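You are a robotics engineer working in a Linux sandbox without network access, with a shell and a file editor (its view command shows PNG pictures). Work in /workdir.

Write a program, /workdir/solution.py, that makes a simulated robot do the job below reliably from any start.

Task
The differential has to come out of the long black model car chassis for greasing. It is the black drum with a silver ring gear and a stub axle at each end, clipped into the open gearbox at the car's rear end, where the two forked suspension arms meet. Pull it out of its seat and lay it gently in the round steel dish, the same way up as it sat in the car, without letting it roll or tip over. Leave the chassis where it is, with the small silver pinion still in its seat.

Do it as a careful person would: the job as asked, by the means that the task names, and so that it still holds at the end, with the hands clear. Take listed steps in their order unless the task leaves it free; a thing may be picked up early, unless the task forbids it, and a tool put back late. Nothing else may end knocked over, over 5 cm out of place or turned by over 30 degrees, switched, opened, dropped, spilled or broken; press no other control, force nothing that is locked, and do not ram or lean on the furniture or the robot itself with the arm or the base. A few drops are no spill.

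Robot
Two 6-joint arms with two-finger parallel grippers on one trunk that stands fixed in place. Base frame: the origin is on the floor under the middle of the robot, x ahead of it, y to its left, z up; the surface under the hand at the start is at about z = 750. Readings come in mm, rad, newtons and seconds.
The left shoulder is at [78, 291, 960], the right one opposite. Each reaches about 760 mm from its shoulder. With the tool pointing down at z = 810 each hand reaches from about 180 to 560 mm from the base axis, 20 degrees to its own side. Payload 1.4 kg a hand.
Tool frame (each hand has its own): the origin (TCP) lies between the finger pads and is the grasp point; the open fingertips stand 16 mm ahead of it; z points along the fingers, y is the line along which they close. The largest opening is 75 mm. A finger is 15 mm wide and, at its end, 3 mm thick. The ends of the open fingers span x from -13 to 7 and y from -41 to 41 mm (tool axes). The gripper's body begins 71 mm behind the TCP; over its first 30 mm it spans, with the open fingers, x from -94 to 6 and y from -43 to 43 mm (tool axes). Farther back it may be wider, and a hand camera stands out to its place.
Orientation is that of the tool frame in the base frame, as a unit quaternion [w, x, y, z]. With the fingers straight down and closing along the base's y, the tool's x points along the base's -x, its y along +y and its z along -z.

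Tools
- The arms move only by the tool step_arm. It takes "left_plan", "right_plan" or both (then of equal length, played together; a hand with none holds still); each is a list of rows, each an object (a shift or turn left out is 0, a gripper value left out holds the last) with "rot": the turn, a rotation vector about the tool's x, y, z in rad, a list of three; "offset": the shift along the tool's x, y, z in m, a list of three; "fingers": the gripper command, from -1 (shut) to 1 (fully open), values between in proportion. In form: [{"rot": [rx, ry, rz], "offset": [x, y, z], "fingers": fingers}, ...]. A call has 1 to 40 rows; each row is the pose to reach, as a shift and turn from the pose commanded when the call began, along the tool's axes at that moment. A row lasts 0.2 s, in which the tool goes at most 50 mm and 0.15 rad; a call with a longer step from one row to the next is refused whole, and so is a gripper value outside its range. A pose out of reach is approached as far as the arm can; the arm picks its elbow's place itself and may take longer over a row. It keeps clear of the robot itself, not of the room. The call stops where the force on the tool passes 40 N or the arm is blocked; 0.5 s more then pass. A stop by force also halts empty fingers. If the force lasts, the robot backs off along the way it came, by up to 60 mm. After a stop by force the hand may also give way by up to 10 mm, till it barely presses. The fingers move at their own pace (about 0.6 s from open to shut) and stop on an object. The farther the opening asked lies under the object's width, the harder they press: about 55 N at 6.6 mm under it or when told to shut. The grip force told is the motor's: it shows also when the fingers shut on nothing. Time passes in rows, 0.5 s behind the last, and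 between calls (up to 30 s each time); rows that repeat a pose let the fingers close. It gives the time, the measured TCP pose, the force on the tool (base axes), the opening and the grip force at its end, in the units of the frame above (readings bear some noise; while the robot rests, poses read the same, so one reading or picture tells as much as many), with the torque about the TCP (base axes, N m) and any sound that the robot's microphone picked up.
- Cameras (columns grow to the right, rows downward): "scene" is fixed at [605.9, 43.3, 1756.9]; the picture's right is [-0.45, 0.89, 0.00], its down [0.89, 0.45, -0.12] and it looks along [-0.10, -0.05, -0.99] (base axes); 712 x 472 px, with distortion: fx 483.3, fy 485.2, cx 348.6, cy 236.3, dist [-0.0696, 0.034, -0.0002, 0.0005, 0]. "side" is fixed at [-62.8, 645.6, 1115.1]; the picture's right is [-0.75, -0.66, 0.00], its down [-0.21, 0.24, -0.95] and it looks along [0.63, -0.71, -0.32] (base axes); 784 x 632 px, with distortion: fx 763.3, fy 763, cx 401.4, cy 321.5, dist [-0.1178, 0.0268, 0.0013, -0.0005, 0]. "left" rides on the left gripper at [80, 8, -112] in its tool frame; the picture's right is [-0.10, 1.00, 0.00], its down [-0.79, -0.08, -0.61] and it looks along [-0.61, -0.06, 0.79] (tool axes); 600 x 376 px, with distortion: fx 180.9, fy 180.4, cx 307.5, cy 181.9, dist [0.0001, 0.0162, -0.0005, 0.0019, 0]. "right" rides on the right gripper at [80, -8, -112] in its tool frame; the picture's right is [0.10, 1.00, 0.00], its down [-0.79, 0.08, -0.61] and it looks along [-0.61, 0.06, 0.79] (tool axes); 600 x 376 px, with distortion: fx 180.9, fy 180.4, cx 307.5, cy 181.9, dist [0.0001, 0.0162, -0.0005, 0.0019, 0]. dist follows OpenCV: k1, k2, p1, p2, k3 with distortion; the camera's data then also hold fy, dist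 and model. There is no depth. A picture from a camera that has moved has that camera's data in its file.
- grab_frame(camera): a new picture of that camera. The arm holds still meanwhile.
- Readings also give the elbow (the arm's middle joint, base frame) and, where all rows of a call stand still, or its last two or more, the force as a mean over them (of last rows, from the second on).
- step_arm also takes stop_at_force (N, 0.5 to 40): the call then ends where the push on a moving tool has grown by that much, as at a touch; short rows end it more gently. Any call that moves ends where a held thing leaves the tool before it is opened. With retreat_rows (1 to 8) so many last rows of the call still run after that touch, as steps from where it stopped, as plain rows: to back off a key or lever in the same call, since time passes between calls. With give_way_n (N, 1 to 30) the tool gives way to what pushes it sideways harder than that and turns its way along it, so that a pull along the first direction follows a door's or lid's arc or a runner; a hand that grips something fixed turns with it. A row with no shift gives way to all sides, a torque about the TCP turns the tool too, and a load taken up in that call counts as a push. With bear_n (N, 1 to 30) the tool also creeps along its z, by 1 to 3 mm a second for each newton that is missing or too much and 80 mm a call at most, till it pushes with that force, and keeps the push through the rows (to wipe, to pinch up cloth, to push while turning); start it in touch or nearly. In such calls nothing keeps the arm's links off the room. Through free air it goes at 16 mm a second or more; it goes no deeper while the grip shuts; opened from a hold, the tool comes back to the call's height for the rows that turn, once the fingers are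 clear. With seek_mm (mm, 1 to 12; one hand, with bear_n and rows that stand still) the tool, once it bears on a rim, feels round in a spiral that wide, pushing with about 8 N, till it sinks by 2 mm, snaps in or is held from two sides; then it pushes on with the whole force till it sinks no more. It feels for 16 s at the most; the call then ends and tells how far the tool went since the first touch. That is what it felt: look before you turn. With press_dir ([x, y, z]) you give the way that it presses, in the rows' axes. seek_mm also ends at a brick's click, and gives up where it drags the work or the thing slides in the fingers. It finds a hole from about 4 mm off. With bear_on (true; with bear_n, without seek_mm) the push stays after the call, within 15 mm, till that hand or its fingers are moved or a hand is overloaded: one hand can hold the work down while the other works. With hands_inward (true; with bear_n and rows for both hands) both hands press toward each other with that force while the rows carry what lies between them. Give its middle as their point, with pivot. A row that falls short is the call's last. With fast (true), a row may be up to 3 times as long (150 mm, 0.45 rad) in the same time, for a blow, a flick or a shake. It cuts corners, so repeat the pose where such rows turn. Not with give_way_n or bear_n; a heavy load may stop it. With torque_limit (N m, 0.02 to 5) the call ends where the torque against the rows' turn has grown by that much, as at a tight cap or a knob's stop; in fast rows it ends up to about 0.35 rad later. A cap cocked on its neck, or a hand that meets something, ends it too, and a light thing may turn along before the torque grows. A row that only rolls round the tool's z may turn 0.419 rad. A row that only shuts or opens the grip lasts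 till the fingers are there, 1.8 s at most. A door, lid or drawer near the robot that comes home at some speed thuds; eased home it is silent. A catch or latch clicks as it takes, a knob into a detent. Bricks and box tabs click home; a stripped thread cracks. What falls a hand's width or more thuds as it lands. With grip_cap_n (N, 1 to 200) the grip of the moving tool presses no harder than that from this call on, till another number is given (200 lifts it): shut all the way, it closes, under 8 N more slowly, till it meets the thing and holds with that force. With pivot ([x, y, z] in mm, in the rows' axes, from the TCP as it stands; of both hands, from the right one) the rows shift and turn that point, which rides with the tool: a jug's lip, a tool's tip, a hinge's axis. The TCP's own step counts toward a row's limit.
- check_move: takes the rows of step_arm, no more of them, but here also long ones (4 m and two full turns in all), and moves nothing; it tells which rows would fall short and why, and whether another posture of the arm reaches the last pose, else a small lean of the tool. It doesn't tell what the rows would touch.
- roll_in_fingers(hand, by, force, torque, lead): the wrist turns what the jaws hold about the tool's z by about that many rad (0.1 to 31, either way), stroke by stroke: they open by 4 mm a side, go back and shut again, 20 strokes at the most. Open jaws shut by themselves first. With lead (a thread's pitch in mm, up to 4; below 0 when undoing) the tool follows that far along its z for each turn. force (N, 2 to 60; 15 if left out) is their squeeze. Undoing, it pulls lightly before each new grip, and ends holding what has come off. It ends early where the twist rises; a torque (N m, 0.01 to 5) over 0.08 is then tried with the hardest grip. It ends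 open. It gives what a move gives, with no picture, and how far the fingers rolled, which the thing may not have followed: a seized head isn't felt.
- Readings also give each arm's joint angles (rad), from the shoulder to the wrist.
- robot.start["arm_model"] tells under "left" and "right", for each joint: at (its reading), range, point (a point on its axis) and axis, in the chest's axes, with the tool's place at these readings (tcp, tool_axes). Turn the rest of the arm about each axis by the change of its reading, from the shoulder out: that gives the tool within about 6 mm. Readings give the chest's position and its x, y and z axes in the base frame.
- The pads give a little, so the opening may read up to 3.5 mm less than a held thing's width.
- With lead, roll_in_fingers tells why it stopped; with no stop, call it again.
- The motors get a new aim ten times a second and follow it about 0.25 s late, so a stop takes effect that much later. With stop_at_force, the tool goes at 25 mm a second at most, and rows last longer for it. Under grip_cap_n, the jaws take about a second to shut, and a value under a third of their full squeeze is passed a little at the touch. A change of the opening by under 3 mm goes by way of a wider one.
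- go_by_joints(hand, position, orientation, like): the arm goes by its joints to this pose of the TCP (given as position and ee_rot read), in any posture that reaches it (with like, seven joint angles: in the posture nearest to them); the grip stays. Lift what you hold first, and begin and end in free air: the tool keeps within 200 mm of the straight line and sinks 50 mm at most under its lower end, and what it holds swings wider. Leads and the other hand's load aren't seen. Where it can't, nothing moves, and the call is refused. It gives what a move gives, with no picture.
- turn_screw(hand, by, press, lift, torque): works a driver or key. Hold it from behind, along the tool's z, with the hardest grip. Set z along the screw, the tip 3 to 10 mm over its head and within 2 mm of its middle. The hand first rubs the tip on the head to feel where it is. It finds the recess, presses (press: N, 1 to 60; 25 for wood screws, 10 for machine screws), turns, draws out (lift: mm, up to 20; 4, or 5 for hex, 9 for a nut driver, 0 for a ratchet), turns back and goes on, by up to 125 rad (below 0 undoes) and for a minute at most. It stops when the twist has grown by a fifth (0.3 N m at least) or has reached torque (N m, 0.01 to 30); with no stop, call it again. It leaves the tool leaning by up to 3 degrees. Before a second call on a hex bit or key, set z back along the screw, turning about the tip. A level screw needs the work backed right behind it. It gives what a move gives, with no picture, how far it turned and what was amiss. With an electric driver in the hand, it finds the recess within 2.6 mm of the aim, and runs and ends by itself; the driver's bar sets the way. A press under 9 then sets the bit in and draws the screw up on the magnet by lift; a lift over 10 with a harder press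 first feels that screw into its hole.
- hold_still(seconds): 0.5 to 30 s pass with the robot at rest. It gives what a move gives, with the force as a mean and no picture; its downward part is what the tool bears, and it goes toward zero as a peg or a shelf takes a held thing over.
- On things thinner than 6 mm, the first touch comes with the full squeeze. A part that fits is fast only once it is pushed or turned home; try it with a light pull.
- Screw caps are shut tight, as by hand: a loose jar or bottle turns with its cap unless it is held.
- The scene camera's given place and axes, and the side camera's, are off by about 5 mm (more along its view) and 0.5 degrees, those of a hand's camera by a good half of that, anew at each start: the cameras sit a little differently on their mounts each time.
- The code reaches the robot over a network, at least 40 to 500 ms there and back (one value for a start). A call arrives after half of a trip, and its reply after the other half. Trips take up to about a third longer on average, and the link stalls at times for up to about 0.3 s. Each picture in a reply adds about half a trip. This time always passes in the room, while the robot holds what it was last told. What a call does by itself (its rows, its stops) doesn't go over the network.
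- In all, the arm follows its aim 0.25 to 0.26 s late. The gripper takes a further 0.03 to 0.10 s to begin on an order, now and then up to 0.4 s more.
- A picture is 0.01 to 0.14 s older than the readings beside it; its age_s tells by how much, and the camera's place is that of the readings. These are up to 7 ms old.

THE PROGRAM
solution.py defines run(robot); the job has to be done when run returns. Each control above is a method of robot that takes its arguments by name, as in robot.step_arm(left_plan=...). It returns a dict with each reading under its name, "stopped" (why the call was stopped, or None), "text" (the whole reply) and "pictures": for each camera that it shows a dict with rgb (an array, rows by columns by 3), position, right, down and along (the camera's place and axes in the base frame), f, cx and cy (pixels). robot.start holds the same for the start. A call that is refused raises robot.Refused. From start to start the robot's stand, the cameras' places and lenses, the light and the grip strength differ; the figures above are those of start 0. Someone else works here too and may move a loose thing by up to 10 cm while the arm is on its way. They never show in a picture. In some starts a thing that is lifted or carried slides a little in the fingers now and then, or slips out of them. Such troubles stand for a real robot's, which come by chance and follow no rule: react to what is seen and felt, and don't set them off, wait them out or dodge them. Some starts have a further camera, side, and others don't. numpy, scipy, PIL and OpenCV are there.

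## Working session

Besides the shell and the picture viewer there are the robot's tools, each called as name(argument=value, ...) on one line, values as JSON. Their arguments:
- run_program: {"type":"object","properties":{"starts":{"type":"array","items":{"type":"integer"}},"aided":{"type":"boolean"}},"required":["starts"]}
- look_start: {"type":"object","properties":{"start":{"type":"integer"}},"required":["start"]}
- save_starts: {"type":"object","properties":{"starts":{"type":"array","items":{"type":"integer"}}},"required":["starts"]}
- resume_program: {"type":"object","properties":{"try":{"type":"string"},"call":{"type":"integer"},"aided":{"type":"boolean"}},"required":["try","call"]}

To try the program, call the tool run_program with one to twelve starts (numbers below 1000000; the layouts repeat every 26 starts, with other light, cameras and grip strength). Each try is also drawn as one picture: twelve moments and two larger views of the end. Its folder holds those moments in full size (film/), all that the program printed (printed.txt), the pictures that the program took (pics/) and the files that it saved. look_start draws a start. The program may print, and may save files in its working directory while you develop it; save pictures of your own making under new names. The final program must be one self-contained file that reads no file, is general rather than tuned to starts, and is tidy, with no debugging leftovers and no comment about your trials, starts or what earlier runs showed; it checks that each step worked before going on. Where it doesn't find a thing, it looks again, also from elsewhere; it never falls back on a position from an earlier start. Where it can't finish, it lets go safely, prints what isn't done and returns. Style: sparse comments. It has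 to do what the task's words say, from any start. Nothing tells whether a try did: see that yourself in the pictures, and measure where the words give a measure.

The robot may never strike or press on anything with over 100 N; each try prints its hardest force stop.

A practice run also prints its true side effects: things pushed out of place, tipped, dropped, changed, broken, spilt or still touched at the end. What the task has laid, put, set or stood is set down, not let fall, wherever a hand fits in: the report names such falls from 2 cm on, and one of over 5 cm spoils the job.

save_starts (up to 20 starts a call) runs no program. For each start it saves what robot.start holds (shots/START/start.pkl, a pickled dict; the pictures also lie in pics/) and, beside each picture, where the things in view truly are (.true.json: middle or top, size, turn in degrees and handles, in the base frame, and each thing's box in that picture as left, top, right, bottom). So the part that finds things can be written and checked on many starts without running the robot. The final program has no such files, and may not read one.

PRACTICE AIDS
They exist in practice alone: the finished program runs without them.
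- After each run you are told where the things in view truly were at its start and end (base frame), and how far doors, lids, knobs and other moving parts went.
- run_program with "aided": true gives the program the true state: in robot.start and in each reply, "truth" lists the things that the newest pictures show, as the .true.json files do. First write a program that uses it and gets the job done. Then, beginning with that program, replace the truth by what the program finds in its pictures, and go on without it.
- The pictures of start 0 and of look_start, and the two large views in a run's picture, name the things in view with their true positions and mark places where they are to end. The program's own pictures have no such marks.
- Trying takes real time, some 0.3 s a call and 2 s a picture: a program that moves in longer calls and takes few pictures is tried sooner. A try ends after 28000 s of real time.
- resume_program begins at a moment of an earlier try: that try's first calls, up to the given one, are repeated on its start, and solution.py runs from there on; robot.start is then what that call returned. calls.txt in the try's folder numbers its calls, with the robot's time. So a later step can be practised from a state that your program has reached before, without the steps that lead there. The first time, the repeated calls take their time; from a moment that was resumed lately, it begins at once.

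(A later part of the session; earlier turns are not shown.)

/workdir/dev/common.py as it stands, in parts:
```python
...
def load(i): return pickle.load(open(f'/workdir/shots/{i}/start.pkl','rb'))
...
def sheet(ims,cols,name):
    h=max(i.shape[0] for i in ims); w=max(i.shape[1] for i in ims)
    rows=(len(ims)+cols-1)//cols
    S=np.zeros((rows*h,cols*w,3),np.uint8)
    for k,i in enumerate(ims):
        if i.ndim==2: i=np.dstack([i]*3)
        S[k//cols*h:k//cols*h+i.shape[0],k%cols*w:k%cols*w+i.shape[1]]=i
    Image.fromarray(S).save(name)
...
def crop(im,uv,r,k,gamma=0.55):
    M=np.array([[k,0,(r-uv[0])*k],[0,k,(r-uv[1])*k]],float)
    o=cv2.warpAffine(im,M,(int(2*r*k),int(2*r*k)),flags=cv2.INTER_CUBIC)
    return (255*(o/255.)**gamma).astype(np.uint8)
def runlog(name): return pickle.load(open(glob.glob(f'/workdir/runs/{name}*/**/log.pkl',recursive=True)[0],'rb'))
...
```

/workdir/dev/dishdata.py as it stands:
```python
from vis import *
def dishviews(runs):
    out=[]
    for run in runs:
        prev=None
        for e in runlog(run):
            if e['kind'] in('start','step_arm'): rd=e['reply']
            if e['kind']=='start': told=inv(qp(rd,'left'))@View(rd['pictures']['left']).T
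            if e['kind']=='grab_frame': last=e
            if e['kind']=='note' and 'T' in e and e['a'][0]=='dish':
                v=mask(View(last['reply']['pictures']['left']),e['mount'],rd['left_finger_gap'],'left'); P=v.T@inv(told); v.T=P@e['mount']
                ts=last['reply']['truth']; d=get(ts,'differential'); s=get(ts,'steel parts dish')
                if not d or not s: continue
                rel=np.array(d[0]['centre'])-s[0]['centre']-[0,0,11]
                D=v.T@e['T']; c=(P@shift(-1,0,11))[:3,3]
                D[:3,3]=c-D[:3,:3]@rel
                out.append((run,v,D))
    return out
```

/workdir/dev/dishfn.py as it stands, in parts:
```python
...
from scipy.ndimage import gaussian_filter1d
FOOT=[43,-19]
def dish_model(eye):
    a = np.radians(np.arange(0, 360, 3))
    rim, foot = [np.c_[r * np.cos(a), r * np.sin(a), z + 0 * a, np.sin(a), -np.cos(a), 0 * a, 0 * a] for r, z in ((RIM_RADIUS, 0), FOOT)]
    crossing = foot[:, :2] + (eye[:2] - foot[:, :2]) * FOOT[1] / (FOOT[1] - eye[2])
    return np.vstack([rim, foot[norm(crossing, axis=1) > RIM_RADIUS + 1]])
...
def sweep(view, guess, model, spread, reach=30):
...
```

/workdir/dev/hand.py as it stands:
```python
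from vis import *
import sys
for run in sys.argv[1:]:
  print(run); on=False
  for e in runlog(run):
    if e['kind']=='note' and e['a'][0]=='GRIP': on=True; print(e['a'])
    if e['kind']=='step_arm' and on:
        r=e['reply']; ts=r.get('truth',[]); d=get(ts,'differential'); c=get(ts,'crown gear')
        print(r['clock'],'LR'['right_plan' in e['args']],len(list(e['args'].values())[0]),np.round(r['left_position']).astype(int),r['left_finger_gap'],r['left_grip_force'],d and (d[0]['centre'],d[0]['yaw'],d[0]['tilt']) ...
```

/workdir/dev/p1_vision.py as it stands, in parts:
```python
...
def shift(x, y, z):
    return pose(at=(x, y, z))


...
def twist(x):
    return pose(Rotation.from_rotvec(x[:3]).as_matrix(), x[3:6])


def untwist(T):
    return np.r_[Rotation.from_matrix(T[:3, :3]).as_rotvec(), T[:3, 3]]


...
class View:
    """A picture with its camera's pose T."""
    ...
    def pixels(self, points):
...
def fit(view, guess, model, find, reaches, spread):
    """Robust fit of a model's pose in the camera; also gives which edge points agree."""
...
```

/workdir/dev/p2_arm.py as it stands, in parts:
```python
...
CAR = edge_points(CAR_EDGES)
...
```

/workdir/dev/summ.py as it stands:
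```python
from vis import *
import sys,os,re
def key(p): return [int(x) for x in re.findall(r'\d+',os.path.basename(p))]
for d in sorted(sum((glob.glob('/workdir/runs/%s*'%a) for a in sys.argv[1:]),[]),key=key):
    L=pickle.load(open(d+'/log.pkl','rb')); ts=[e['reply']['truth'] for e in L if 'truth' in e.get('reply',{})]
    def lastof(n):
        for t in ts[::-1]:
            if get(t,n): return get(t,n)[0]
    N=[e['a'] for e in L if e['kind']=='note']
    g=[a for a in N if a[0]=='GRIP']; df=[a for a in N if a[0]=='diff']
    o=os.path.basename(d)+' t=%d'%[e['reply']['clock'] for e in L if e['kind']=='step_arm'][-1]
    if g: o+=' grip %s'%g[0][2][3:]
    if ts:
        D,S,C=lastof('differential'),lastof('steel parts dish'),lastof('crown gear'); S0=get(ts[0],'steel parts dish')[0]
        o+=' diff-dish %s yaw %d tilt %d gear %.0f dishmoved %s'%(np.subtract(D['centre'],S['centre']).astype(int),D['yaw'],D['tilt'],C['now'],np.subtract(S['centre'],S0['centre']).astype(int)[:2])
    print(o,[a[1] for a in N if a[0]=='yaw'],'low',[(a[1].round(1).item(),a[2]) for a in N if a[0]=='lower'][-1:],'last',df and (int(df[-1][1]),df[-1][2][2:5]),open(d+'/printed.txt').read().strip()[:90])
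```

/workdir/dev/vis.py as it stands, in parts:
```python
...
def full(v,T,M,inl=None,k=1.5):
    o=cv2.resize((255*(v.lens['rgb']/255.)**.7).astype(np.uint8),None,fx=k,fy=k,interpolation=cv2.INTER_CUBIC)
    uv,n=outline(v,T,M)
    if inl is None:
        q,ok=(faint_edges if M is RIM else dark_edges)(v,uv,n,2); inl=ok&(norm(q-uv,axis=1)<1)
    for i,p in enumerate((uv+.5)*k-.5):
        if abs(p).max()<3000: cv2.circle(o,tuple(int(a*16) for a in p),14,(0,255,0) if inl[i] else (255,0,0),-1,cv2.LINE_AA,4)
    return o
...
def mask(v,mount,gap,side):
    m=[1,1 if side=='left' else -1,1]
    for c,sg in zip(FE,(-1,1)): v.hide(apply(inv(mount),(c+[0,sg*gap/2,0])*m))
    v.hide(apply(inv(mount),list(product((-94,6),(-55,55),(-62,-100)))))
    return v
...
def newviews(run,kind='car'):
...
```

View /workdir/dev/a.png

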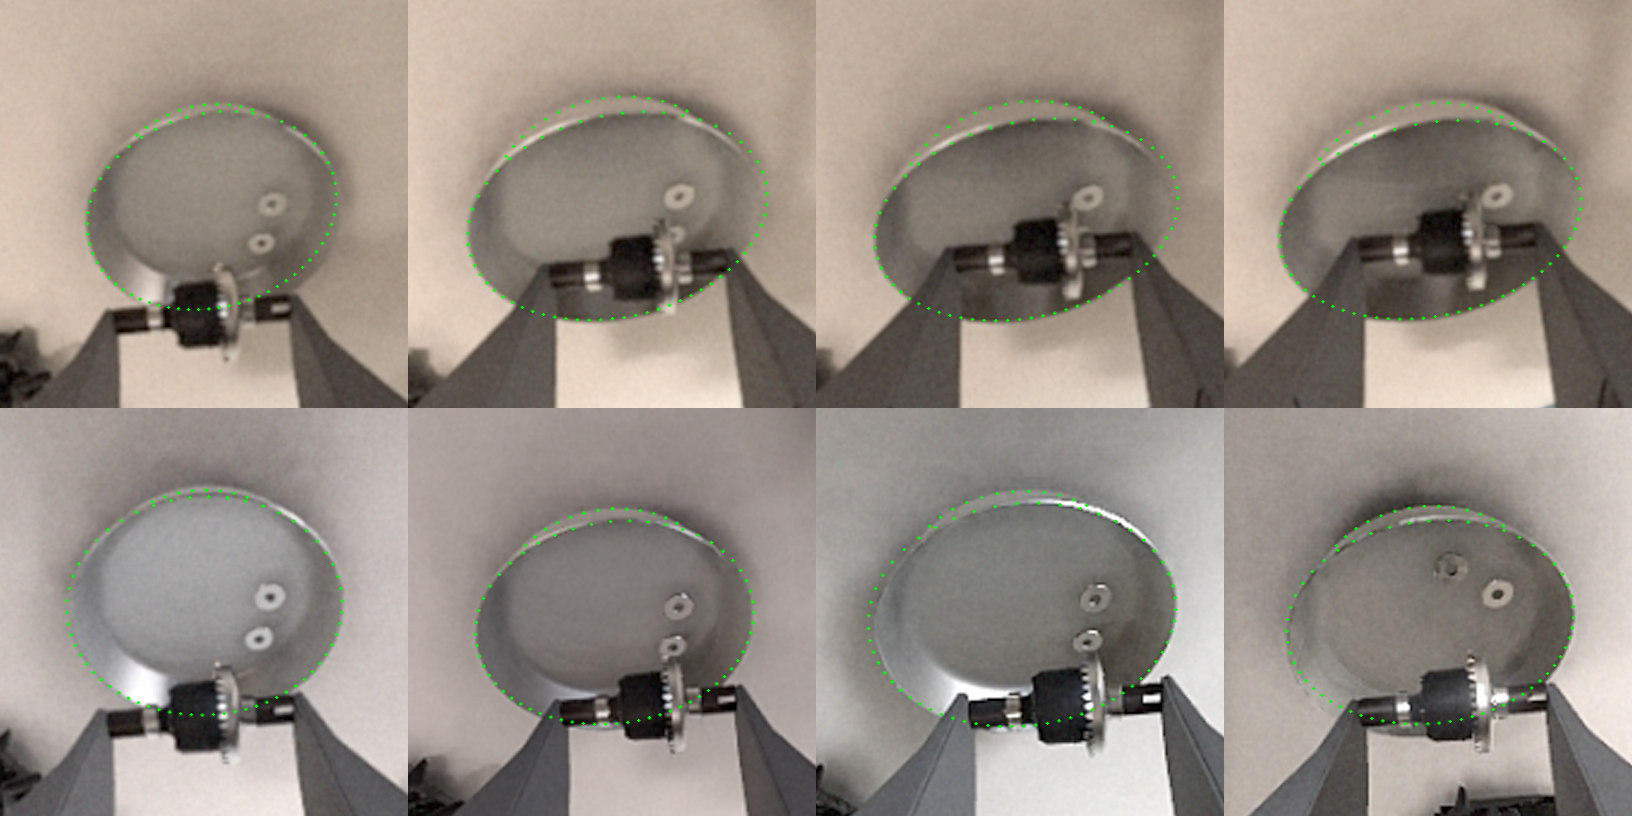

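```bash
cd /workdir/dev; sed -i 's/FOOT=\[43,-19\]/FOOT=[45,-18.5]/' dishfn.py; cat > t.py <<'E'
from dishfn import *
vs=pickle.load(open('dishviews.pkl','rb'))
old=pickle.load(open('dishfits.pkl','rb'))
rng=np.random.default_rng(0); prev=None; out=[]; F=[]
for (run,v,D),(_,_,T0) in zip(vs,old):
    if run!=prev: print('\n',run,end=' '); first=None; W=v.T@T0@twist(np.r_[rng.normal(0,.02,2),0,rng.normal(0,4,3)])
    prev=run
    g=inv(v.T)@W
    T,s=sweep(v,g,dish_model(inv(g)[:3,3]),[.025,.025,0,6,6,6]); W=v.T@T; out.append((run,v,T))
    if first is None: first=W
    print(np.round((inv(first)@W)[:3,3]).astype(int),'%.2f'%s,end=' ')
    for d in (15,25,40,70):
        a=rng.uniform(0,6.3); g=T@shift(d*np.cos(a),d*np.sin(a),0)
        t,x=sweep(v,g,dish_model(inv(g)[:3,3]),[.025,.025,0,6,6,6]); F.append((d,norm(t[:3,3]-T[:3,3]),x))
F=np.array(F); print()
for d in (15,25,40,70):
    f=F[F[:,0]==d]; b=f[f[:,1]>4]; print(d,len(b),np.round(np.sort(b[:,2])[::-1][:8]*100))
E
time python3 t.py
```

```text
 010_start0 [0 0 0] 0.61 [-2 -2  0] 0.56 [-3 -3  1] 0.59 [-3 -3  1] 0.56 [-3 -1  0] 0.58 
 014_start1 [0 0 0] 0.58 [ 0  0 -2] 0.58 [-1  1 -2] 0.67 [-1  2 -2] 0.69 [-1  2 -3] 0.69 [ 1  0 -1] 0.71 
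 014_start3 [0 0 0] 0.47 [-1 -1 -1] 0.47 [-2  0  1] 0.50 [-3  0  2] 0.53 [-3  1  2] 0.55 [-2 -1  3] 0.59 
 015_start5 [0 0 0] 0.56 [0 0 0] 0.51 [ 0 -1  0] 0.56 [ 0 -1  0] 0.57 [ 1  0 -1] 0.58 [0 0 0] 0.63 
 015_start6 [0 0 0] 0.49 [ 0 -1  0] 0.51 [ 0 -1 -1] 0.60 [ 0 -1 -1] 0.61 [ 1  0 -2] 0.63 [ 2 -1 -1] 0.58 
 015_start7 [0 0 0] 0.59 [ 0  0 -2] 0.56 [-1  1 -3] 0.65 [ 0  2 -3] 0.68 [ 1  3 -4] 0.69 [ 1  0 -2] 0.70 
 015_start8 [0 0 0] 0.60 [-2 -2 -1] 0.53 [-2 -1 -1] 0.60 [-3 -2  0] 0.62 [-3 -2 -1] 0.66 [-3 -2 -1] 0.63 [-2 -2  0] 0.68 
 015_start9 [0 0 0] 0.54 [-1 -1  0] 0.54 [-2 -2 -1] 0.57 [-2 -2  0] 0.56 
 015_start10 [0 0 0] 0.60 [-1 -2  1] 0.60 [-1 -2  0] 0.63 [-1 -3  1] 0.61 [-1 -3  0] 0.64 [-1 -3  1] 0.64 [-1 -3  0] 0.66 [-1 -3  0] 0.64 [ 1 -1  1] 0.70 
 015_start11 [0 0 0] 0.55 [-2 -1  0] 0.56 [-4 -1 -1] 0.67 [-4 -1 -1] 0.66 [-4 -1 -1] 0.66 [-5 -1 -1] 0.68 [-1 -2 -1] 0.71 
15 1 [47.]
25 45 [54. 45. 45. 44. 43. 43. 42. 42.]
40 62 [39. 38. 36. 35. 35. 32. 31. 31.]
70 62 [33. 32. 32. 31. 31. 30. 30. 30.]
real	0m23.301s
user	0m45.854s
sys	0m0.360s
```

```bash
cd /workdir/dev; cat > t.py <<'E'
from dishfn import *
runs=['014_start1','014_start2','014_start3','014_start4']+['015_start%d'%i for i in range(5,13)]
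data=[]
for run in runs:
    vs=[]
    for e in runlog(run):
        if e['kind'] in('start','step_arm'): rd=e['reply']
        if e['kind']=='start': told=inv(qp(rd,'right'))@View(rd['pictures']['right']).T
        if e['kind']=='grab_frame': last=e
        if e['kind']=='note' and 'T' in e and e['a'][:2]==('car','right'):
            v=mask(View(last['reply']['pictures']['right']),e['mount'],rd['right_finger_gap'],'right'); v.T=v.T@inv(told)@e['mount']; vs.append((v,e['T']))
    data.append((run,vs))
pickle.dump(data,open('rightviews.pkl','wb'))
ims=[]
for run,vs in data:
    W=W0=vs[0][0].T@vs[0][1]; print(run,end=' ')
    for k,(v,T0) in enumerate(vs[1:]):
        T,a=fit(v,inv(v.T)@W,CAR,dark_edges,(6,4,3,2),[.02]*3+[5]*3); W=v.T@T
        print(a.sum(),np.round(untwist(inv(W0)@W)*([57.3]*3+[1]*3)).astype(int),end=' ')
        if run in('015_start7','015_start12','014_start2'): ims.append(full(v,T,CAR,a,1.2)[30:400,100:650])
    print()
sheet(ims,3,'a.png')
E
time python3 t.py
```

```text
014_start1 124 [-1  0  0 -1 -1 -1] 134 [ 0  0  0 -3  0  2] 121 [ 0  0  0 -2  0  2] 
014_start2 84 [-2 -3  0  1 -4  1] 
014_start3 118 [-1  0  0  1 -2  0] 134 [ 0  0  0 -1  0  0] 125 [ 0  0  0 -1 -1 -1] 
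014_start4 136 [-1  0  0 -1 -2  1] 133 [ 0  0  0  0 -2 -1] 138 [ 0  0  0  2 -3 -1] 
015_start5 83 [ 1 -2  0  3 -3  0] 68 [ 0 -3 -1 13  0 -3] 76 [ 0 -2  0 13  1 -3] 
015_start6 116 [-1 -3  0  3 -1 -2] 142 [-1  0  0 -3  1  0] 136 [ 0  0  0 -2  1  0] 
015_start7 95 [ 1 -1  0  0 -4  1] 110 [ 0  0  1  2  1 -2] 133 [ 0  0  1  2  9 -3] 
015_start8 112 [ 1 -2  2 -5 -6 -1] 137 [ 0  0  0 -3  1  0] 127 [ 0  0  0 -3  1  1] 
015_start9 93 [ 0 -1 -1 -1 -4  1] 153 [ 0  0  0 -3 -5  0] 127 [ 0  0  0  1 -6 -1] 
015_start10 122 [ 0 -2  1  1 -5  0] 110 [ 0  0  0  2  0 -1] 131 [0 0 0 2 1 0] 
015_start11 95 [-1 -1 -1 -2 -3  0] 125 [ 0  0  0 -2 -3  1] 127 [ 0  0  0 -2 -3  0] 
015_start12 87 [-1  0  0 -3 -3  4] 23 [ 1  1  0 -5 -8  5] 19 [ 0  0 -1 -6 -8  6] 
real	0m1.937s
user	0m1.967s
sys	0m0.168s
```

View /workdir/dev/a.png

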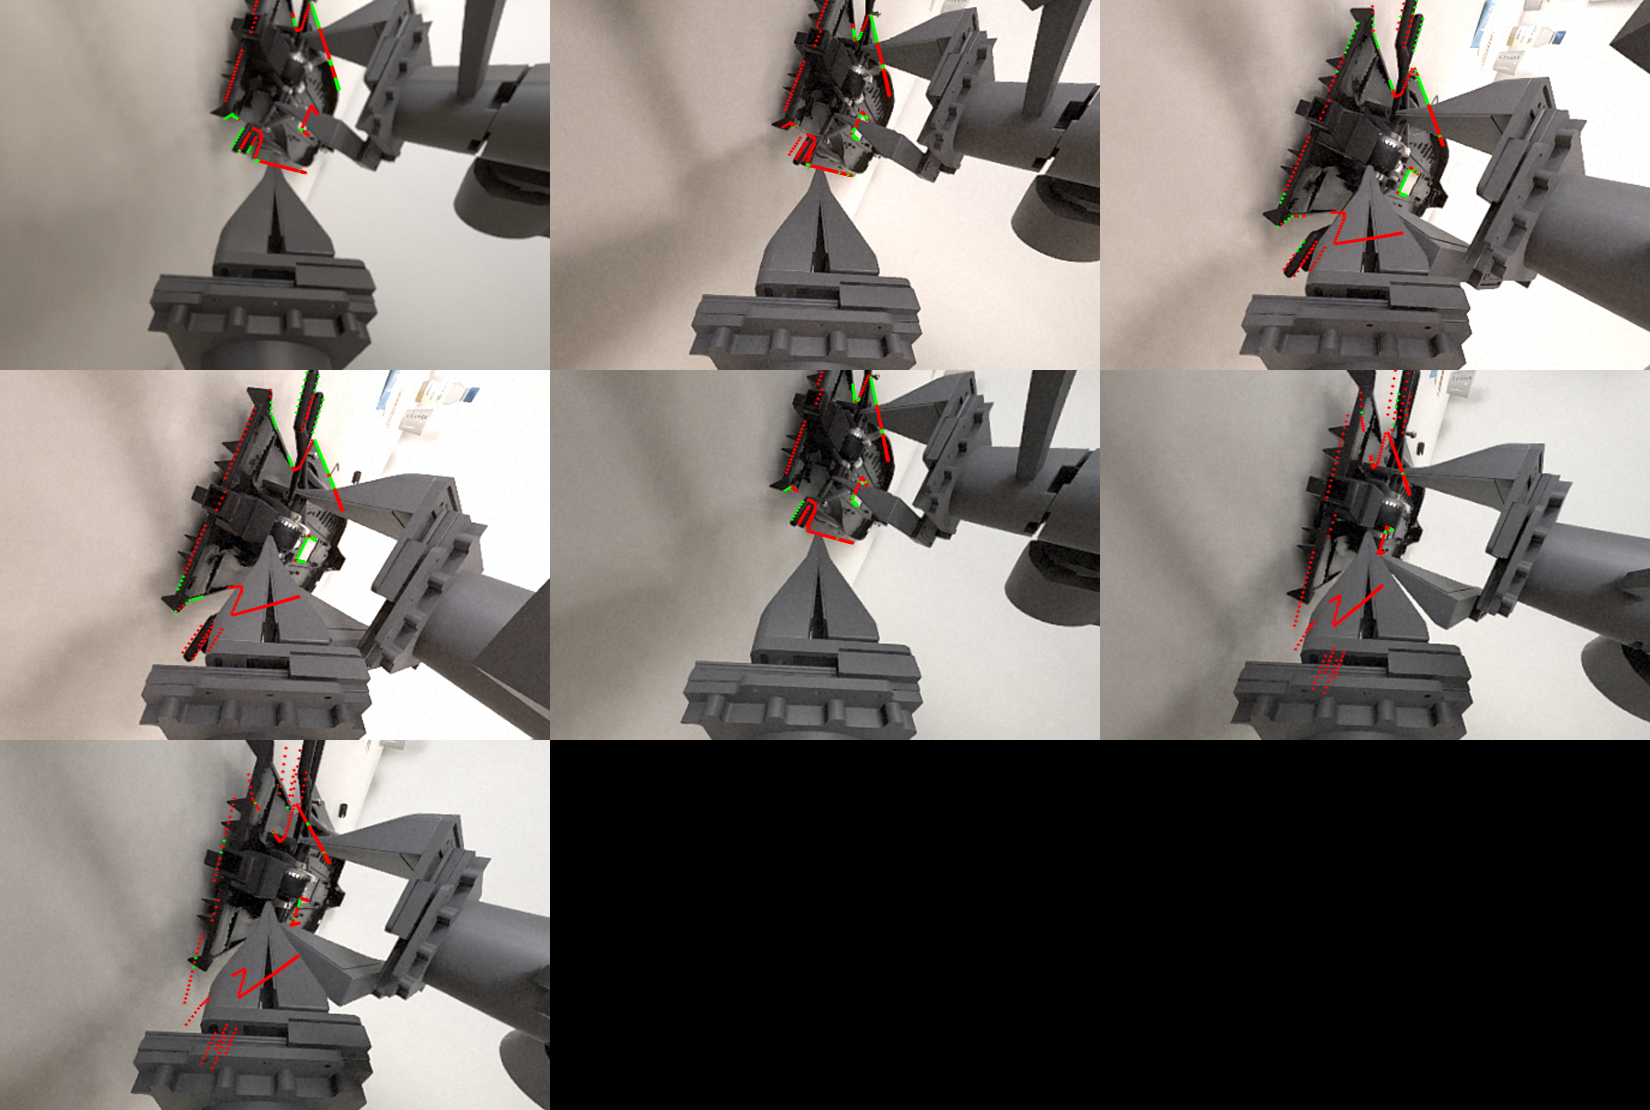

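```bash
cd /workdir/dev; cat > t.py <<'E'
from dishfn import *
data=pickle.load(open('rightviews.pkl','rb'))
rng=np.random.default_rng(1)
for run,vs in data:
    W0=vs[0][0].T@vs[0][1]; print(run,end=' ')
    for k,(v,T0) in enumerate(vs[2:]):
        R=[fit(v,inv(v.T)@W0@shift(*rng.normal(0,2.5,3)),CAR,dark_edges,(8,6,4,3,2),[.01]*3+[4]*3) for _ in range(10)]
        T,a=max(R,key=lambda r:r[1].sum()); W=v.T@T
        print(a.sum(),np.round(untwist(inv(W0)@W)*([57.3]*3+[1]*3),1),'bad',sum(norm(t[:3,3]-T[:3,3])>2.5 for t,_ in R),end='   ')
    print()
E
time python3 t.py; cd ..; grep -E "PRESS|car right" runs/01[45]*/notes.txt | cut -c6-160
```

```text
014_start1 136 [-0.2 -0.   0.1 -2.4 -0.3  1.8] bad 0   124 [ 0.  -0.2  0.2  0.4  0.2  1.6] bad 1   
014_start2 
014_start3 133 [-0.2  0.1 -0.2 -1.  -0.5 -0.4] bad 0   126 [-0.1 -0.1 -0.2 -1.4 -0.6 -0.7] bad 0   
014_start4 133 [-0.2 -0.   0.1  0.3 -2.2 -1.2] bad 0   138 [-0.1 -0.1  0.2  2.2 -3.3 -1.2] bad 1   
015_start5 97 [ 0.   0.5  0.9 -0.8  2.9 -5.3] bad 5   127 [ -0.7  -0.    0.1 -11.6   1.3  -0.5] bad 5   
015_start6 147 [-0.2  0.1 -0.2 -3.5  0.8  0.1] bad 0   141 [-0.2 -0.1 -0.1 -0.9  1.3 -0.2] bad 0   
015_start7 114 [-0.  -0.3  0.8  2.   1.6 -2. ] bad 0   140 [ 0.  -0.1  1.1  1.   9.4 -2.3] bad 0   
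015_start8 138 [-0.1 -0.1  0.  -3.2  1.6 -0. ] bad 0   132 [ 0.3 -0.1  0.1 -2.1  1.2  0.6] bad 0   
015_start9 152 [-0.3  0.4  0.1 -2.6 -4.8  0.2] bad 0   128 [-0.1  0.1 -0.3  0.8 -6.  -0.7] bad 1   
015_start10 110 [-0.1 -0.1 -0.1  2.1  0.  -1. ] bad 0   131 [-0.1 -0.4 -0.   1.6  0.8  0.2] bad 1   
015_start11 129 [-0.2  0.  -0.1 -1.4 -3.3  0.1] bad 0   128 [-0.  -0.1 -0.  -1.7 -2.7 -0.7] bad 1   
015_start12 30 [ 1.2 -1.3 -0.3 -6.6 -5.4  7.3] bad 6   58 [ 0.6 -0.4  0.5 -6.3  4.2  6.6] bad 7   
014_start1/notes.txt:8.8 car right 285 285 [-54.7, -29.6, 104.5] [-0.8, 1.1, -0.3, -4.2, -1.5, -1.0] 
014_start1/notes.txt:22.6 car right 125 125 [-81.0, -95.8, 45.0] [-0.7, 0.4, 0.2, -1.0, -0.8, -0.6] 
014_start1/notes.txt:24.9 car right 134 134 [-62.7, -30.2, 25.3] [0.5, -0.4, -0.1, -1.6, 0.5, 2.5] 
014_start1/notes.txt:26.5 car right 124 124 [-47.8, -6.9, 21.0] [0.5, 0.1, 0.1, 0.4, 0.1, 0.1] 
014_start1/notes.txt:30.8 PRESS [-0.6, 0.1, -0.2, -1.5, 0.7, -8.7] 
014_start2/notes.txt:9.7 car right 63 233 [-50.4, -28.0, 80.4] [2.3, -2.5, -0.1, -5.9, 2.4, 23.7] 
014_start2/notes.txt:30.4 car right 90 90 [-75.7, -91.3, 46.0] [-1.3, -0.1, 0.2, -2.5, -4.0, 2.0] 
014_start3/notes.txt:9.9 car right 86 283 [-55.1, -41.5, 93.2] [1.8, 0.1, -1.3, -3.3, 12.4, 11.5] 
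014_start3/notes.txt:29.8 car right 117 117 [-81.4, -93.8, 45.5] [-0.8, 0.4, -0.1, 1.0, -2.5, 0.4] 
014_start3/notes.txt:33.0 car right 133 133 [-60.4, -31.3, 30.0] [0.5, -0.3, -0.1, -2.1, 2.1, -0.8] 
014_start3/notes.txt:35.1 car right 124 124 [-47.1, -8.0, 20.1] [0.2, -0.2, 0.1, 0.1, -0.1, -0.4] 
014_start3/notes.txt:39.7 PRESS [-0.2, 0.3, -0.1, -1.8, 0.8, -8.6] 
014_start4/notes.txt:10.4 car right 53 275 [-55.1, -36.1, 98.7] [1.5, 1.3, 1.0, -2.5, 11.0, 7.2] 
014_start4/notes.txt:29.8 car right 135 135 [-83.9, -94.5, 43.5] [-0.6, 0.0, 0.2, -0.9, -2.4, 0.9] 
014_start4/notes.txt:33.5 car right 132 132 [-63.0, -28.5, 30.4] [0.3, -0.1, -0.1, 1.4, 0.2, -2.1] 
014_start4/notes.txt:35.7 car right 138 138 [-49.7, -7.6, 17.7] [0.2, -0.1, 0.1, 1.8, -1.2, -0.0] 
014_start4/notes.txt:40.5 PRESS [-0.6, 0.7, -0.2, -3.5, -1.4, -9.7] 
015_start10/notes.txt:10.3 car right 284 284 [-58.0, -24.6, 105.1] [-0.0, 1.9, -2.2, -1.0, -4.2, -3.5] 
015_start10/notes.txt:27.9 car right 125 153 [-80.4, -89.4, 54.1] [0.8, -2.6, 1.1, -3.3, -7.3, -4.8] 
015_start10/notes.txt:31.4 car right 64 108 [-69.6, -37.8, 19.4] [-0.8, 2.5, -1.2, 5.6, 7.1, 3.4] 
015_start10/notes.txt:33.8 car right 131 131 [-47.1, -8.7, 18.5] [-0.1, -0.3, 0.0, -0.2, 1.0, 1.1] 
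015_start10/notes.txt:38.6 PRESS [-0.7, 0.3, -0.4, -0.4, -2.0, -6.5] 
015_start11/notes.txt:9.5 car right 185 264 [-61.2, -29.1, 89.4] [2.9, -0.3, -2.2, 4.1, 0.2, 14.0] 
015_start11/notes.txt:33.6 car right 98 98 [-77.2, -91.5, 48.0] [-0.5, -0.5, -1.0, -1.6, -3.5, 0.1] 
015_start11/notes.txt:36.3 car right 123 123 [-63.9, -29.5, 27.5] [0.3, 0.6, 0.8, -1.0, -0.0, 0.5] 
015_start11/notes.txt:38.2 car right 125 125 [-48.1, -8.0, 22.3] [0.3, -0.1, 0.1, 0.5, 0.7, -1.2] 
015_start11/notes.txt:42.9 PRESS [-0.1, 0.6, -0.3, -0.4, 1.4, -8.1] 
015_start12/notes.txt:10.3 car right 81 265 [-50.2, -27.7, 89.4] [2.9, -0.2, 0.2, -4.6, 8.0, 16.1] 
015_start12/notes.txt:36.8 car right 91 105 [-109.2, -106.6, 95.6] [6.1, -4.9, -0.1, 31.9, 17.0, -28.7] 
015_start12/notes.txt:41.0 car right 28 75 [-39.3, -29.1, 11.0] [0.3, 3.1, -1.5, -18.7, -1.0, 26.4] 
015_start12/notes.txt:43.1 car right 50 101 [-54.4, -30.0, 33.9] [6.9, 3.5, 3.4, 12.3, 14.5, -21.2] 
015_start5/notes.txt:9.5 car right 200 200 [-51.5, -32.0, 99.2] [0.3, 0.4, 0.6, -10.1, 2.2, 2.4] 
015_start5/notes.txt:28.3 car right 86 113 [-53.4, -79.0, 43.9] [-0.7, -0.8, 3.7, -31.2, -14.2, 5.3] 
015_start5/notes.txt:31.2 car right 84 106 [-72.9, -50.5, 27.4] [-0.4, 0.9, -4.3, 12.0, 14.6, -3.4] 
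015_start5/notes.txt:33.5 car right 124 124 [-51.2, -6.6, 23.8] [0.3, -0.3, 0.5, 5.9, 0.3, -1.1] 
015_start5/notes.txt:38.3 PRESS [-0.5, 0.4, -0.2, -3.1, 1.1, -8.7] 
015_start6/notes.txt:8.6 car right 73 280 [-57.7, -40.7, 97.2] [0.5, -0.3, 0.0, 0.3, 11.6, 8.2] 
015_start6/notes.txt:22.4 car right 141 141 [-80.6, -96.5, 46.2] [-0.9, 0.4, -0.1, -1.3, -1.1, -0.7] 
015_start6/notes.txt:25.0 car right 145 145 [-60.4, -32.0, 26.2] [0.3, -0.2, -0.1, -2.6, 2.3, 1.2] 
015_start6/notes.txt:26.5 car right 135 135 [-48.1, -6.6, 20.8] [0.6, -0.2, 0.1, 0.9, -0.3, -0.0] 
015_start6/notes.txt:30.6 PRESS [-0.3, 0.6, -0.1, -1.7, 1.2, -9.2] 
015_start7/notes.txt:10.2 car right 52 236 [-33.1, -46.5, 77.3] [3.3, -4.8, 0.0, -15.3, 21.1, 35.2] 
015_start7/notes.txt:29.1 car right 80 112 [-144.3, -96.2, 57.1] [2.4, 3.7, 6.3, 43.6, 17.7, -17.8] 
015_start7/notes.txt:33.2 car right 70 99 [-41.8, -36.1, 18.6] [-2.6, -0.0, -0.3, -29.0, 1.9, 0.1] 
015_start7/notes.txt:35.2 car right 105 125 [-24.6, -15.3, 6.7] [1.6, -0.7, -2.4, -16.3, -4.8, 11.0] 
015_start7/notes.txt:41.0 PRESS [0.3, -0.2, 2.0, -3.6, 13.3, -7.9] 
015_start8/notes.txt:9.1 car right 271 271 [-52.7, -26.6, 99.6] [-1.8, -0.4, 1.8, -5.0, -7.3, 3.6] 
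015_start8/notes.txt:25.3 car right 122 122 [-78.7, -94.2, 49.4] [-0.7, -0.0, 0.2, -3.8, 0.4, -2.1] 
015_start8/notes.txt:28.2 car right 135 135 [-62.8, -30.5, 26.5] [0.3, -0.1, -0.2, -0.3, 1.5, 2.4] 
015_start8/notes.txt:29.9 car right 134 134 [-47.9, -7.4, 17.3] [0.5, -0.1, 0.0, 0.3, -0.7, 1.1] 
015_start8/notes.txt:34.0 PRESS [-0.3, 0.4, -0.2, -0.4, 0.6, -9.9] 
015_start9/notes.txt:8.7 car right 45 283 [-63.5, -41.7, 91.9] [3.8, 2.0, -1.0, 2.0, 14.9, 11.2] 
015_start9/notes.txt:23.1 car right 93 93 [-75.6, -93.7, 48.9] [-0.4, -0.6, -1.0, -1.9, -2.6, 0.9] 
015_start9/notes.txt:25.4 car right 149 149 [-64.8, -25.4, 27.8] [0.0, 1.0, 1.1, -0.8, -2.1, -0.6] 
015_start9/notes.txt:27.0 car right 126 126 [-51.1, -5.8, 21.0] [0.3, -0.3, -0.5, 3.1, -1.4, -0.9] 
015_start9/notes.txt:31.4 PRESS [-0.3, 0.7, 0.1, -1.0, 0.1, -9.0] 
real	0m3.173s
user	0m3.308s
sys	0m0.068s
```

```bash
cd /workdir/dev; python3 summ.py 014 015; python3 hand.py 015_start10 015_start6 | cut -c1-200 | head -70
```

```text
014_start1 t=79 grip [0.9, 1.2, -0.5] diff-dish [ 4 -3  8] yaw -149 tilt 18 gear 5 dishmoved [1 0] [-60] low [(1.3, 2)] last (40, [0.1, 0.3, -2.3]) 
014_start2 t=30 grip [-0.1, 1.2, -1.1] diff-dish [ 126 -179   22] yaw -90 tilt 0 gear 0 dishmoved [0 0] [] low [] last [] Not done: the right camera lost the chassis
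014_start3 t=92 grip [-0.3, 1.1, 1.3] diff-dish [0 1 8] yaw -90 tilt 17 gear 1 dishmoved [0 0] [0] low [(1.2, 2)] last (61, [-0.5, 0.7, -2.1]) 
014_start4 t=66 grip [0.1, 1.2, -0.6] diff-dish [  87 -139   31] yaw -107 tilt 47 gear 6 dishmoved [0 0] [-60] low [] last [] Not done: the left arm stopped: stopped in row 10 (left hand): the held thing left the too
015_start5 t=90 grip [-1.8, 1.2, 0.6] diff-dish [ 4 -1  8] yaw -90 tilt 18 gear 4 dishmoved [0 0] [0] low [(1.5, 2)] last (62, [-1.1, -1.6, -0.1]) 
015_start6 t=80 grip [-0.4, 1.2, -1.5] diff-dish [4 2 8] yaw -90 tilt 17 gear 2 dishmoved [1 0] [0] low [(2.3, 6)] last (66, [-1.8, -1.0, -0.4]) 
015_start7 t=99 grip [-0.9, 1.3, -1.2] diff-dish [ 5 -4  8] yaw -149 tilt 34 gear -29 dishmoved [1 0] [-60] low [(2.2, 3)] last (44, [-0.4, -1.3, -2.0]) 
015_start8 t=83 grip [-0.9, 1.0, -2.1] diff-dish [1 1 8] yaw -89 tilt 18 gear 4 dishmoved [0 1] [0] low [(1.7, 2)] last (30, [0.6, -0.3, -1.0]) 
015_start9 t=62 grip [1.1, 1.2, -0.9] diff-dish [-10  -3  31] yaw -90 tilt 9 gear -3 dishmoved [0 0] [0] low [] last (46, [0.1, -1.9, 1.3]) Not done: the left camera lost the dish
015_start10 t=103 grip [-0.2, 1.3, -1.2] diff-dish [ 6 -4  8] yaw -150 tilt 18 gear 7 dishmoved [0 0] [-60] low [(1.4, 2)] last (46, [-1.2, 0.6, 1.7]) 
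015_start11 t=95 grip [0.9, 1.1, 0.1] diff-dish [ 1 -1  8] yaw -89 tilt 18 gear 6 dishmoved [0 0] [0] low [(1.3, 2)] last (64, [-1.7, 3.4, -1.8]) 
015_start12 t=43 grip [-0.7, 1.2, -1.1] diff-dish [ 141 -159   24] yaw -89 tilt 4 gear 1 dishmoved [0 0] [] low [] last [] Not done: the right camera lost the chassis
015_start10
('GRIP', 61.4, [0.3, 0.1, -0.2, -0.2, 1.3, -1.2])
31.4 R 6 [400  12 799] 61.4 52.1 ([406.0, 22.0, 782.0], -90.0, 0) (0.0, [406.0, 22.0, 794.0]) [] 
33.8 R 4 [400  12 799] 61.4 51.9 ([406.0, 22.0, 782.0], -90.0, 0) (0.0, [406.0, 22.0, 794.0]) [] 
36.5 R 6 [400  12 799] 61.4 52.1 ([406.0, 22.0, 782.0], -90.0, 0) (0.0, [406.0, 22.0, 794.0]) [] 
38.6 R 7 [400  12 799] 61.4 52.2 ([406.0, 22.0, 782.0], -90.0, 0) (0.1, [406.0, 22.0, 794.0]) [] 
40.2 L 4 [400  12 799] 61.4 51.6 ([406.0, 22.0, 782.0], -90.0, 0) (0.1, [406.0, 22.0, 794.0]) [] 
41.6 L 3 [400  12 799] 61.4 51.8 ([406.0, 22.0, 782.0], -90.0, 0) (0.0, [406.0, 22.0, 794.0]) [] 
43.0 L 3 [400  13 801] 61.4 51.9 ([405.0, 22.0, 783.0], -90.0, 0) (-0.1, [405.0, 22.0, 795.0]) ['heard: pop'] 
44.4 L 3 [399  14 802] 61.4 51.5 ([405.0, 22.0, 784.0], -90.0, 4) (3.7, [405.0, 22.0, 796.0]) [] 
45.8 L 3 [398  14 804] 61.4 52.1 ([404.0, 23.0, 786.0], -90.0, 8) (7.0, [404.0, 22.0, 798.0]) [] 
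47.4 L 4 [397  14 808] 61.4 52.0 ([402.0, 23.0, 790.0], -90.0, 8) (7.0, [402.0, 22.0, 802.0]) [] 
49.0 L 4 [397  15 819] 61.4 52.1 ([403.0, 23.0, 801.0], -90.0, 8) (7.0, [403.0, 23.0, 813.0]) [] 
51.0 R 6 [398  15 819] 61.4 51.8 ([403.0, 23.0, 801.0], -90.0, 8) (7.0, [403.0, 23.0, 813.0]) [] 
53.0 R 6 [398  14 819] 61.4 51.9 ([403.0, 23.0, 801.0], -90.0, 8) (7.0, [403.0, 23.0, 813.0]) [] 
54.5 R 4 [398  14 819] 61.4 51.9 ([403.0, 23.0, 801.0], -90.0, 8) (7.0, [403.0, 23.0, 813.0]) [] 
56.1 L 4 [400  13 833] 61.4 51.9 ([405.0, 21.0, 815.0], -90.0, 7) (7.0, [405.0, 21.0, 827.0]) [] 
57.8 L 2 [400  13 833] 61.4 52.1 ([405.0, 21.0, 815.0], -90.0, 7) (7.0, [405.0, 21.0, 827.0]) [] 
60.6 R 10 [400  13 833] 61.4 51.8 ([405.0, 21.0, 815.0], -90.0, 7) (7.0, [405.0, 21.0, 827.0]) [] 
65.7 L 16 [278 191 831] 61.4 52.1 ([277.0, 193.0, 815.0], -150.0, 8) (7.0, [278.0, 193.0, 827.0]) [] 
68.1 L 3 [281 204 814] 61.4 52.0 ([282.0, 208.0, 798.0], -150.0, 10) (7.0, [281.0, 207.0, 810.0]) [] 
70.9 L 5 [285 201 801] 61.4 51.7 ([287.0, 205.0, 785.0], -150.0, 10) (7.0, [286.0, 204.0, 797.0]) [] 
73.4 L 3 [282 203 800] 61.4 52.4 ([284.0, 207.0, 784.0], -150.0, 10) (7.0, [283.0, 206.0, 796.0]) [] 
75.8 L 3 [279 199 797] 61.4 52.6 ([281.0, 203.0, 781.0], -150.0, 11) (7.0, [280.0, 202.0, 793.0]) [] 
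78.0 L 2 [280 198 797] 61.4 52.2 ([283.0, 202.0, 781.0], -150.0, 10) (7.0, [281.0, 201.0, 793.0]) [] 
80.6 L 4 [284 196 791] 61.4 51.0 ([287.0, 200.0, 775.0], -150.0, 10) (7.0, [285.0, 199.0, 787.0]) [] 
83.3 L 4 [286 195 790] 61.4 52.3 ([288.0, 199.0, 774.0], -150.0, 10) (7.0, [287.0, 198.0, 786.0]) [] 
84.7 L 3 [286 195 788] 61.4 52.0 ([288.0, 199.0, 772.0], -150.0, 10) (7.0, [287.0, 198.0, 784.0]) [] 
86.1 L 3 [286 195 786] 61.4 51.8 ([289.0, 198.0, 770.0], -150.0, 10) (7.0, [287.0, 198.0, 782.0]) [] 
87.7 L 4 [286 195 785] 61.4 51.8 ([288.0, 199.0, 769.0], -150.0, 10) (7.0, [287.0, 198.0, 781.0]) [] 
89.0 L 3 [286 195 785] 61.4 52.2 ([289.0, 198.0, 769.0], -150.0, 10) (7.0, [287.0, 198.0, 781.0]) [] 
92.0 L 5 [287 194 784] 75.1 0.1 ([286.0, 196.0, 768.0], -150.0, 18) (7.0, [283.0, 195.0, 779.0]) [] 
94.5 L 6 [281 194 792] 75.1 0.0 ([286.0, 196.0, 768.0], -150.0, 18) (7.0, [283.0, 195.0, 779.0]) [] 
96.1 L 4 [280 195 836] 75.1 0.2 ([286.0, 196.0, 768.0], -150.0, 18) (7.0, [283.0, 195.0, 779.0]) [] 
102.1 L 21 [288 330 879] 75.1 0.0 ([286.0, 196.0, 768.0], -150.0, 18) (7.0, [283.0, 195.0, 779.0]) [] 
103.7 R 2 [288 330 879] 75.1 0.1 ([286.0, 196.0, 768.0], -150.0, 18) (7.0, [283.0, 195.0, 779.0]) [] 
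015_start6
('GRIP', 61.4, [-0.1, 0.0, -0.1, -0.4, 1.2, -1.5])
25.0 R 6 [452  70 796] 61.4 55.1 ([456.0, 72.0, 782.0], -90.0, 0) (-0.0, [456.0, 72.0, 794.0]) [] 
26.5 R 3 [452  70 796] 61.4 54.9 ([456.0, 72.0, 782.0], -90.0, 0) (-0.0, [456.0, 72.0, 794.0]) [] 
28.7 R 6 [452  70 796] 61.4 55.0 ([456.0, 72.0, 782.0], -90.0, 0) (0.0, [456.0, 72.0, 794.0]) [] 
30.6 R 7 [452  70 796] 61.4 54.7 ([456.0, 72.0, 782.0], -90.0, 0) (0.0, [456.0, 72.0, 794.0]) [] 
32.0 L 4 [452  70 796] 61.4 54.4 ([456.0, 72.0, 782.0], -90.0, 0) (0.0, [456.0, 72.0, 794.0]) [] 
33.4 L 4 [452  70 796] 61.4 54.1 ([456.0, 72.0, 782.0], -90.0, 0) (-0.0, [456.0, 72.0, 794.0]) [] 
34.7 L 4 [451  70 799] 61.4 55.1 ([455.0, 73.0, 785.0], -90.0, 5) (4.3, [455.0, 73.0, 797.0]) ['heard: pop'] 
36.2 L 4 [450  71 800] 61.4 55.0 ([454.0, 73.0, 786.0], -90.0, 4) (2.8, [455.0, 73.0, 798.0]) [] 
37.5 L 4 [450  71 802] 61.4 55.1 ([453.0, 73.0, 787.0], -90.0, 3) (1.8, [453.0, 73.0, 799.0]) [] 
39.1 L 5 [450  70 816] 61.4 54.9 ([454.0, 73.0, 801.0], -90.0, 3) (1.8, [454.0, 73.0, 813.0]) [] 
41.0 R 6 [450  70 816] 61.4 54.8 ([454.0, 73.0, 801.0], -90.0, 3) (1.8, [454.0, 73.0, 813.0]) [] 
42.8 R 6 [450  70 816] 61.4 55.3 ([454.0, 73.0, 801.0], -90.0, 3) (1.8, [454.0, 73.0, 813.0]) [] 
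44.1 R 4 [450  70 816] 61.4 54.3 ([454.0, 73.0, 801.0], -90.0, 3) (1.8, [454.0, 73.0, 813.0]) [] 
45.5 L 4 [450  72 827] 61.4 55.2 ([454.0, 74.0, 812.0], -90.0, 2) (1.8, [454.0, 74.0, 824.0]) [] 
46.5 L 2 [452  71 829] 61.4 55.1 ([455.0, 74.0, 814.0], -90.0, 2) (1.8, [455.0, 74.0, 826.0]) [] 
49.1 R 10 [452  71 829] 61.4 55.0 ([456.0, 74.0, 815.0], -90.0, 2) (1.8, [456.0, 74.0, 827.0]) [] 
52.9 L 16 [324 246 827] 61.4 54.3 ([328.0, 247.0, 813.0], -90.0, 3) (1.8, [328.0, 247.0, 825.0]) [] 
54.7 L 3 [328 253 811] 61.4 54.6 ([333.0, 257.0, 797.0], -91.0, 8) (1.8, [333.0, 255.0, 809.0]) [] 
57.1 L 6 [326 252 794] 61.4 55.4 ([330.0, 255.0, 780.0], -90.0, 8) (1.8, [330.0, 254.0, 791.0]) [] 
58.9 L 3 [328 250 787] 61.4 55.3 ([333.0, 254.0, 773.0], -90.0, 8) (1.8, [333.0, 252.0, 784.0]) [] 
60.7 L 3 [328 250 784] 61.4 54.7 ([333.0, 254.0, 770.0], -90.0, 8) (1.8, [333.0, 252.0, 782.0]) [] 
61.9 L 3 [328 250 783] 61.4 54.6 ([333.0, 254.0, 769.0], -90.0, 8) (1.8, [333.0, 252.0, 781.0]) [] 
63.0 L 3 [328 251 783] 61.4 54.9 ([333.0, 254.0, 769.0], -90.0, 8) (1.8, [333.0, 252.0, 781.0]) [] 
64.2 L 3 [328 250 783] 61.4 55.6 ([333.0, 254.0, 769.0], -90.0, 8) (1.8, [333.0, 252.0, 781.0]) [] 
65.3 L 3 [329 251 783] 61.4 54.4 ([334.0, 254.0, 769.0], -90.0, 8) (1.8, [334.0, 253.0, 781.0]) [] 
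66.7 L 4 [329 251 783] 61.4 55.0 ([335.0, 255.0, 769.0], -90.0, 9) (1.8, [335.0, 253.0, 781.0]) [] 
67.9 L 3 [330 251 782] 61.4 55.1 ([335.0, 255.0, 769.0], -90.0, 9) (1.8, [335.0, 253.0, 781.0]) [] 
69.0 L 3 [331 252 782] 61.4 54.8 ([336.0, 255.0, 769.0], -90.0, 9) (1.8, [336.0, 253.0, 781.0]) [] 
71.9 L 5 [330 253 783] 74.9 0.1 ([336.0, 253.0, 768.0], -90.0, 17) (1.8, [335.0, 249.0, 779.0]) [] 
73.8 L 6 [326 251 779] 74.9 0.0 ([335.0, 252.0, 768.0], -90.0, 17) (1.8, [335.0, 249.0, 779.0]) [] 
75.2 L 4 [325 250 824] 74.9 0.1 ([335.0, 252.0, 768.0], -90.0, 17) (1.8, [335.0, 249.0, 779.0]) [] 
78.8 L 12 [287 329 876] 74.9 0.1 ([335.0, 252.0, 768.0], -90.0, 17) (1.8, [335.0, 249.0, 779.0]) [] 
```

```bash
cd /workdir/dev; cat > t.py <<'E'
from dishfn import *
ims=[]
for run,k in (('015_start7',0),('015_start7',3),('015_start10',0),('014_start1',0),('015_start9',0),('015_start8',0),('015_start11',0),('015_start6',0),('014_start3',0)):
    _,_,v,T=newviews(run,'diff')[k]
    c=v.pixels(T[:3,3])
    ims.append(crop(v.lens['rgb'],c,46,6,0.55)[90:-90])
sheet(ims,3,'a.png')
E
time python3 t.py; cat ../shots/0/pics/*left*.true.json | head -80
```

```text
{"time_s": 0.0, "things": [{"name": "model car chassis", "centre": [642.0, 70.0, 766.0], "size": [185.0, 508.0, 32.0], "yaw": -90.0, "tilt": 0, "foot_top_z": [750.0, 782.0], "box": [233, 159, 315, 265]}, {"name": "steel parts dish", "centre": [330.0, 250.0, 760.0], "size": [104.0, 101.0, 21.0], "yaw": -90.0, "tilt": 0, "foot_top_z": [750.0, 771.0], "box": [326, 97, 384, 154]}, {"name": "right suspension arm", "centre": [452.0, 22.0, 779.0], "handles": [[408.0, -13.0, 786.0]], "moves": "turns", "axis": [-1.0, -0.04, -0.02], "pivot": [468.0, 49.0, 769.0], "now": -0.0, "shut_open": [0.0, 22.0], "box": [220, 173, 269, 214]}, {"name":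 "steel washer", "centre": [327.0, 276.0, 755.0], "size": [11.0, 13.0, 1.0], "yaw": -50.0, "tilt": 0, "foot_top_z": [754.0, 755.0], "box": [364, 120, 370, 126]}, {"name": "steel washer", "centre": [348.0, 272.0, 755.0], "size": [11.0, 13.0, 1.0], "yaw": -90.0, "tilt": 0, "foot_top_z": [754.0, 755.0], "box": [360, 131, 366, 137]}, {"name": "differential", "centre": [456.0, 72.0, 782.0], "size": [36.0, 12.0, 12.0], "yaw": -90.0, "tilt": 0, "foot_top_z": [776.0, 788.0]}, {"name": "crown gear", "centre": [456.0, 75.0, 782.0], "handles": [[456.0, 72.0, 794.0]], "moves": "turns", "axis": [0.0, -1.0, 0.0], "pivot": [456.0, 72.0, 782.0], "now": -0.0, "shut_open": [0.0, 360.0], "box": [263, 184, 283, 199]}, {"name": "left suspension arm", "centre": [453.0, 117.0, 777.0], "handles": [[414.0, 150.0, 782.0]], "moves": "turns", "axis": [1.0, -0.09, 0.03], "pivot": [468.0, 95.0, 769.0], "now": -0.0, "shut_open": [0.0, 22.0], "box": [281, 169, 305, 212]}, {"name": "pinion shaft", "centre": [481.0, 71.0, 782.0], "moves": "turns", "axis": [1.0, 0.0, 0.0], "pivot": [497.0, 71.0, 782.0], "now": -0.0, "shut_open": [0.0, 360.0]}, {"name": "pinion in its bearings", "centre": [482.0, 71.0, 782.0], "size": [11.0, 9.0, 11.0], "yaw": -90.0, "tilt": 0, "foot_top_z": [776.0, 788.0]}, {"name": "drive shaft", "centre": [528.0, -290.0, 753.0], "size": [64.0, 10.0, 6.0], "yaw": -94.0, "tilt": 0, "foot_top_z": [750.0, 756.0], "box": [129, 213, 153, 215]}, {"name": "drive shaft", "centre": [550.0, -290.0, 753.0], "size": [64.0, 10.0, 6.0], "yaw": -84.0, "tilt": 0, "foot_top_z": [750.0, 756.0], "box": [133, 217, 157, 223]}, {"name": "hub carrier", "centre": [468.0, -364.0, 766.0], "size": [20.0, 46.0, 33.0], "yaw": -70.0, "tilt": 0, "foot_top_z": [750.0, 783.0], "box": [76, 191, 100, 207]}, {"name": "2 mm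 black hex key", "centre": [600.0, 175.0, 751.0], "size": [53.0, 18.0, 2.0], "yaw": -102.0, "tilt": 0, "foot_top_z": [750.0, 752.0]}, {"name": "small screwdriver", "centre": [535.0, 414.0, 758.0], "size": [148.0, 19.0, 17.0], "yaw": 7.0, "tilt": 0, "foot_top_z": [750.0, 767.0], "box": [410, 176, 423, 209]}, {"name": "hub carrier", "centre": [467.0, -411.0, 766.0], "size": [20.0, 46.0, 33.0], "yaw": -120.0, "tilt": 0, "foot_top_z": [750.0, 783.0], "box": [54, 192, 78, 208]}]}
real	0m1.406s
user	0m1.527s
sys	0m0.096s
```

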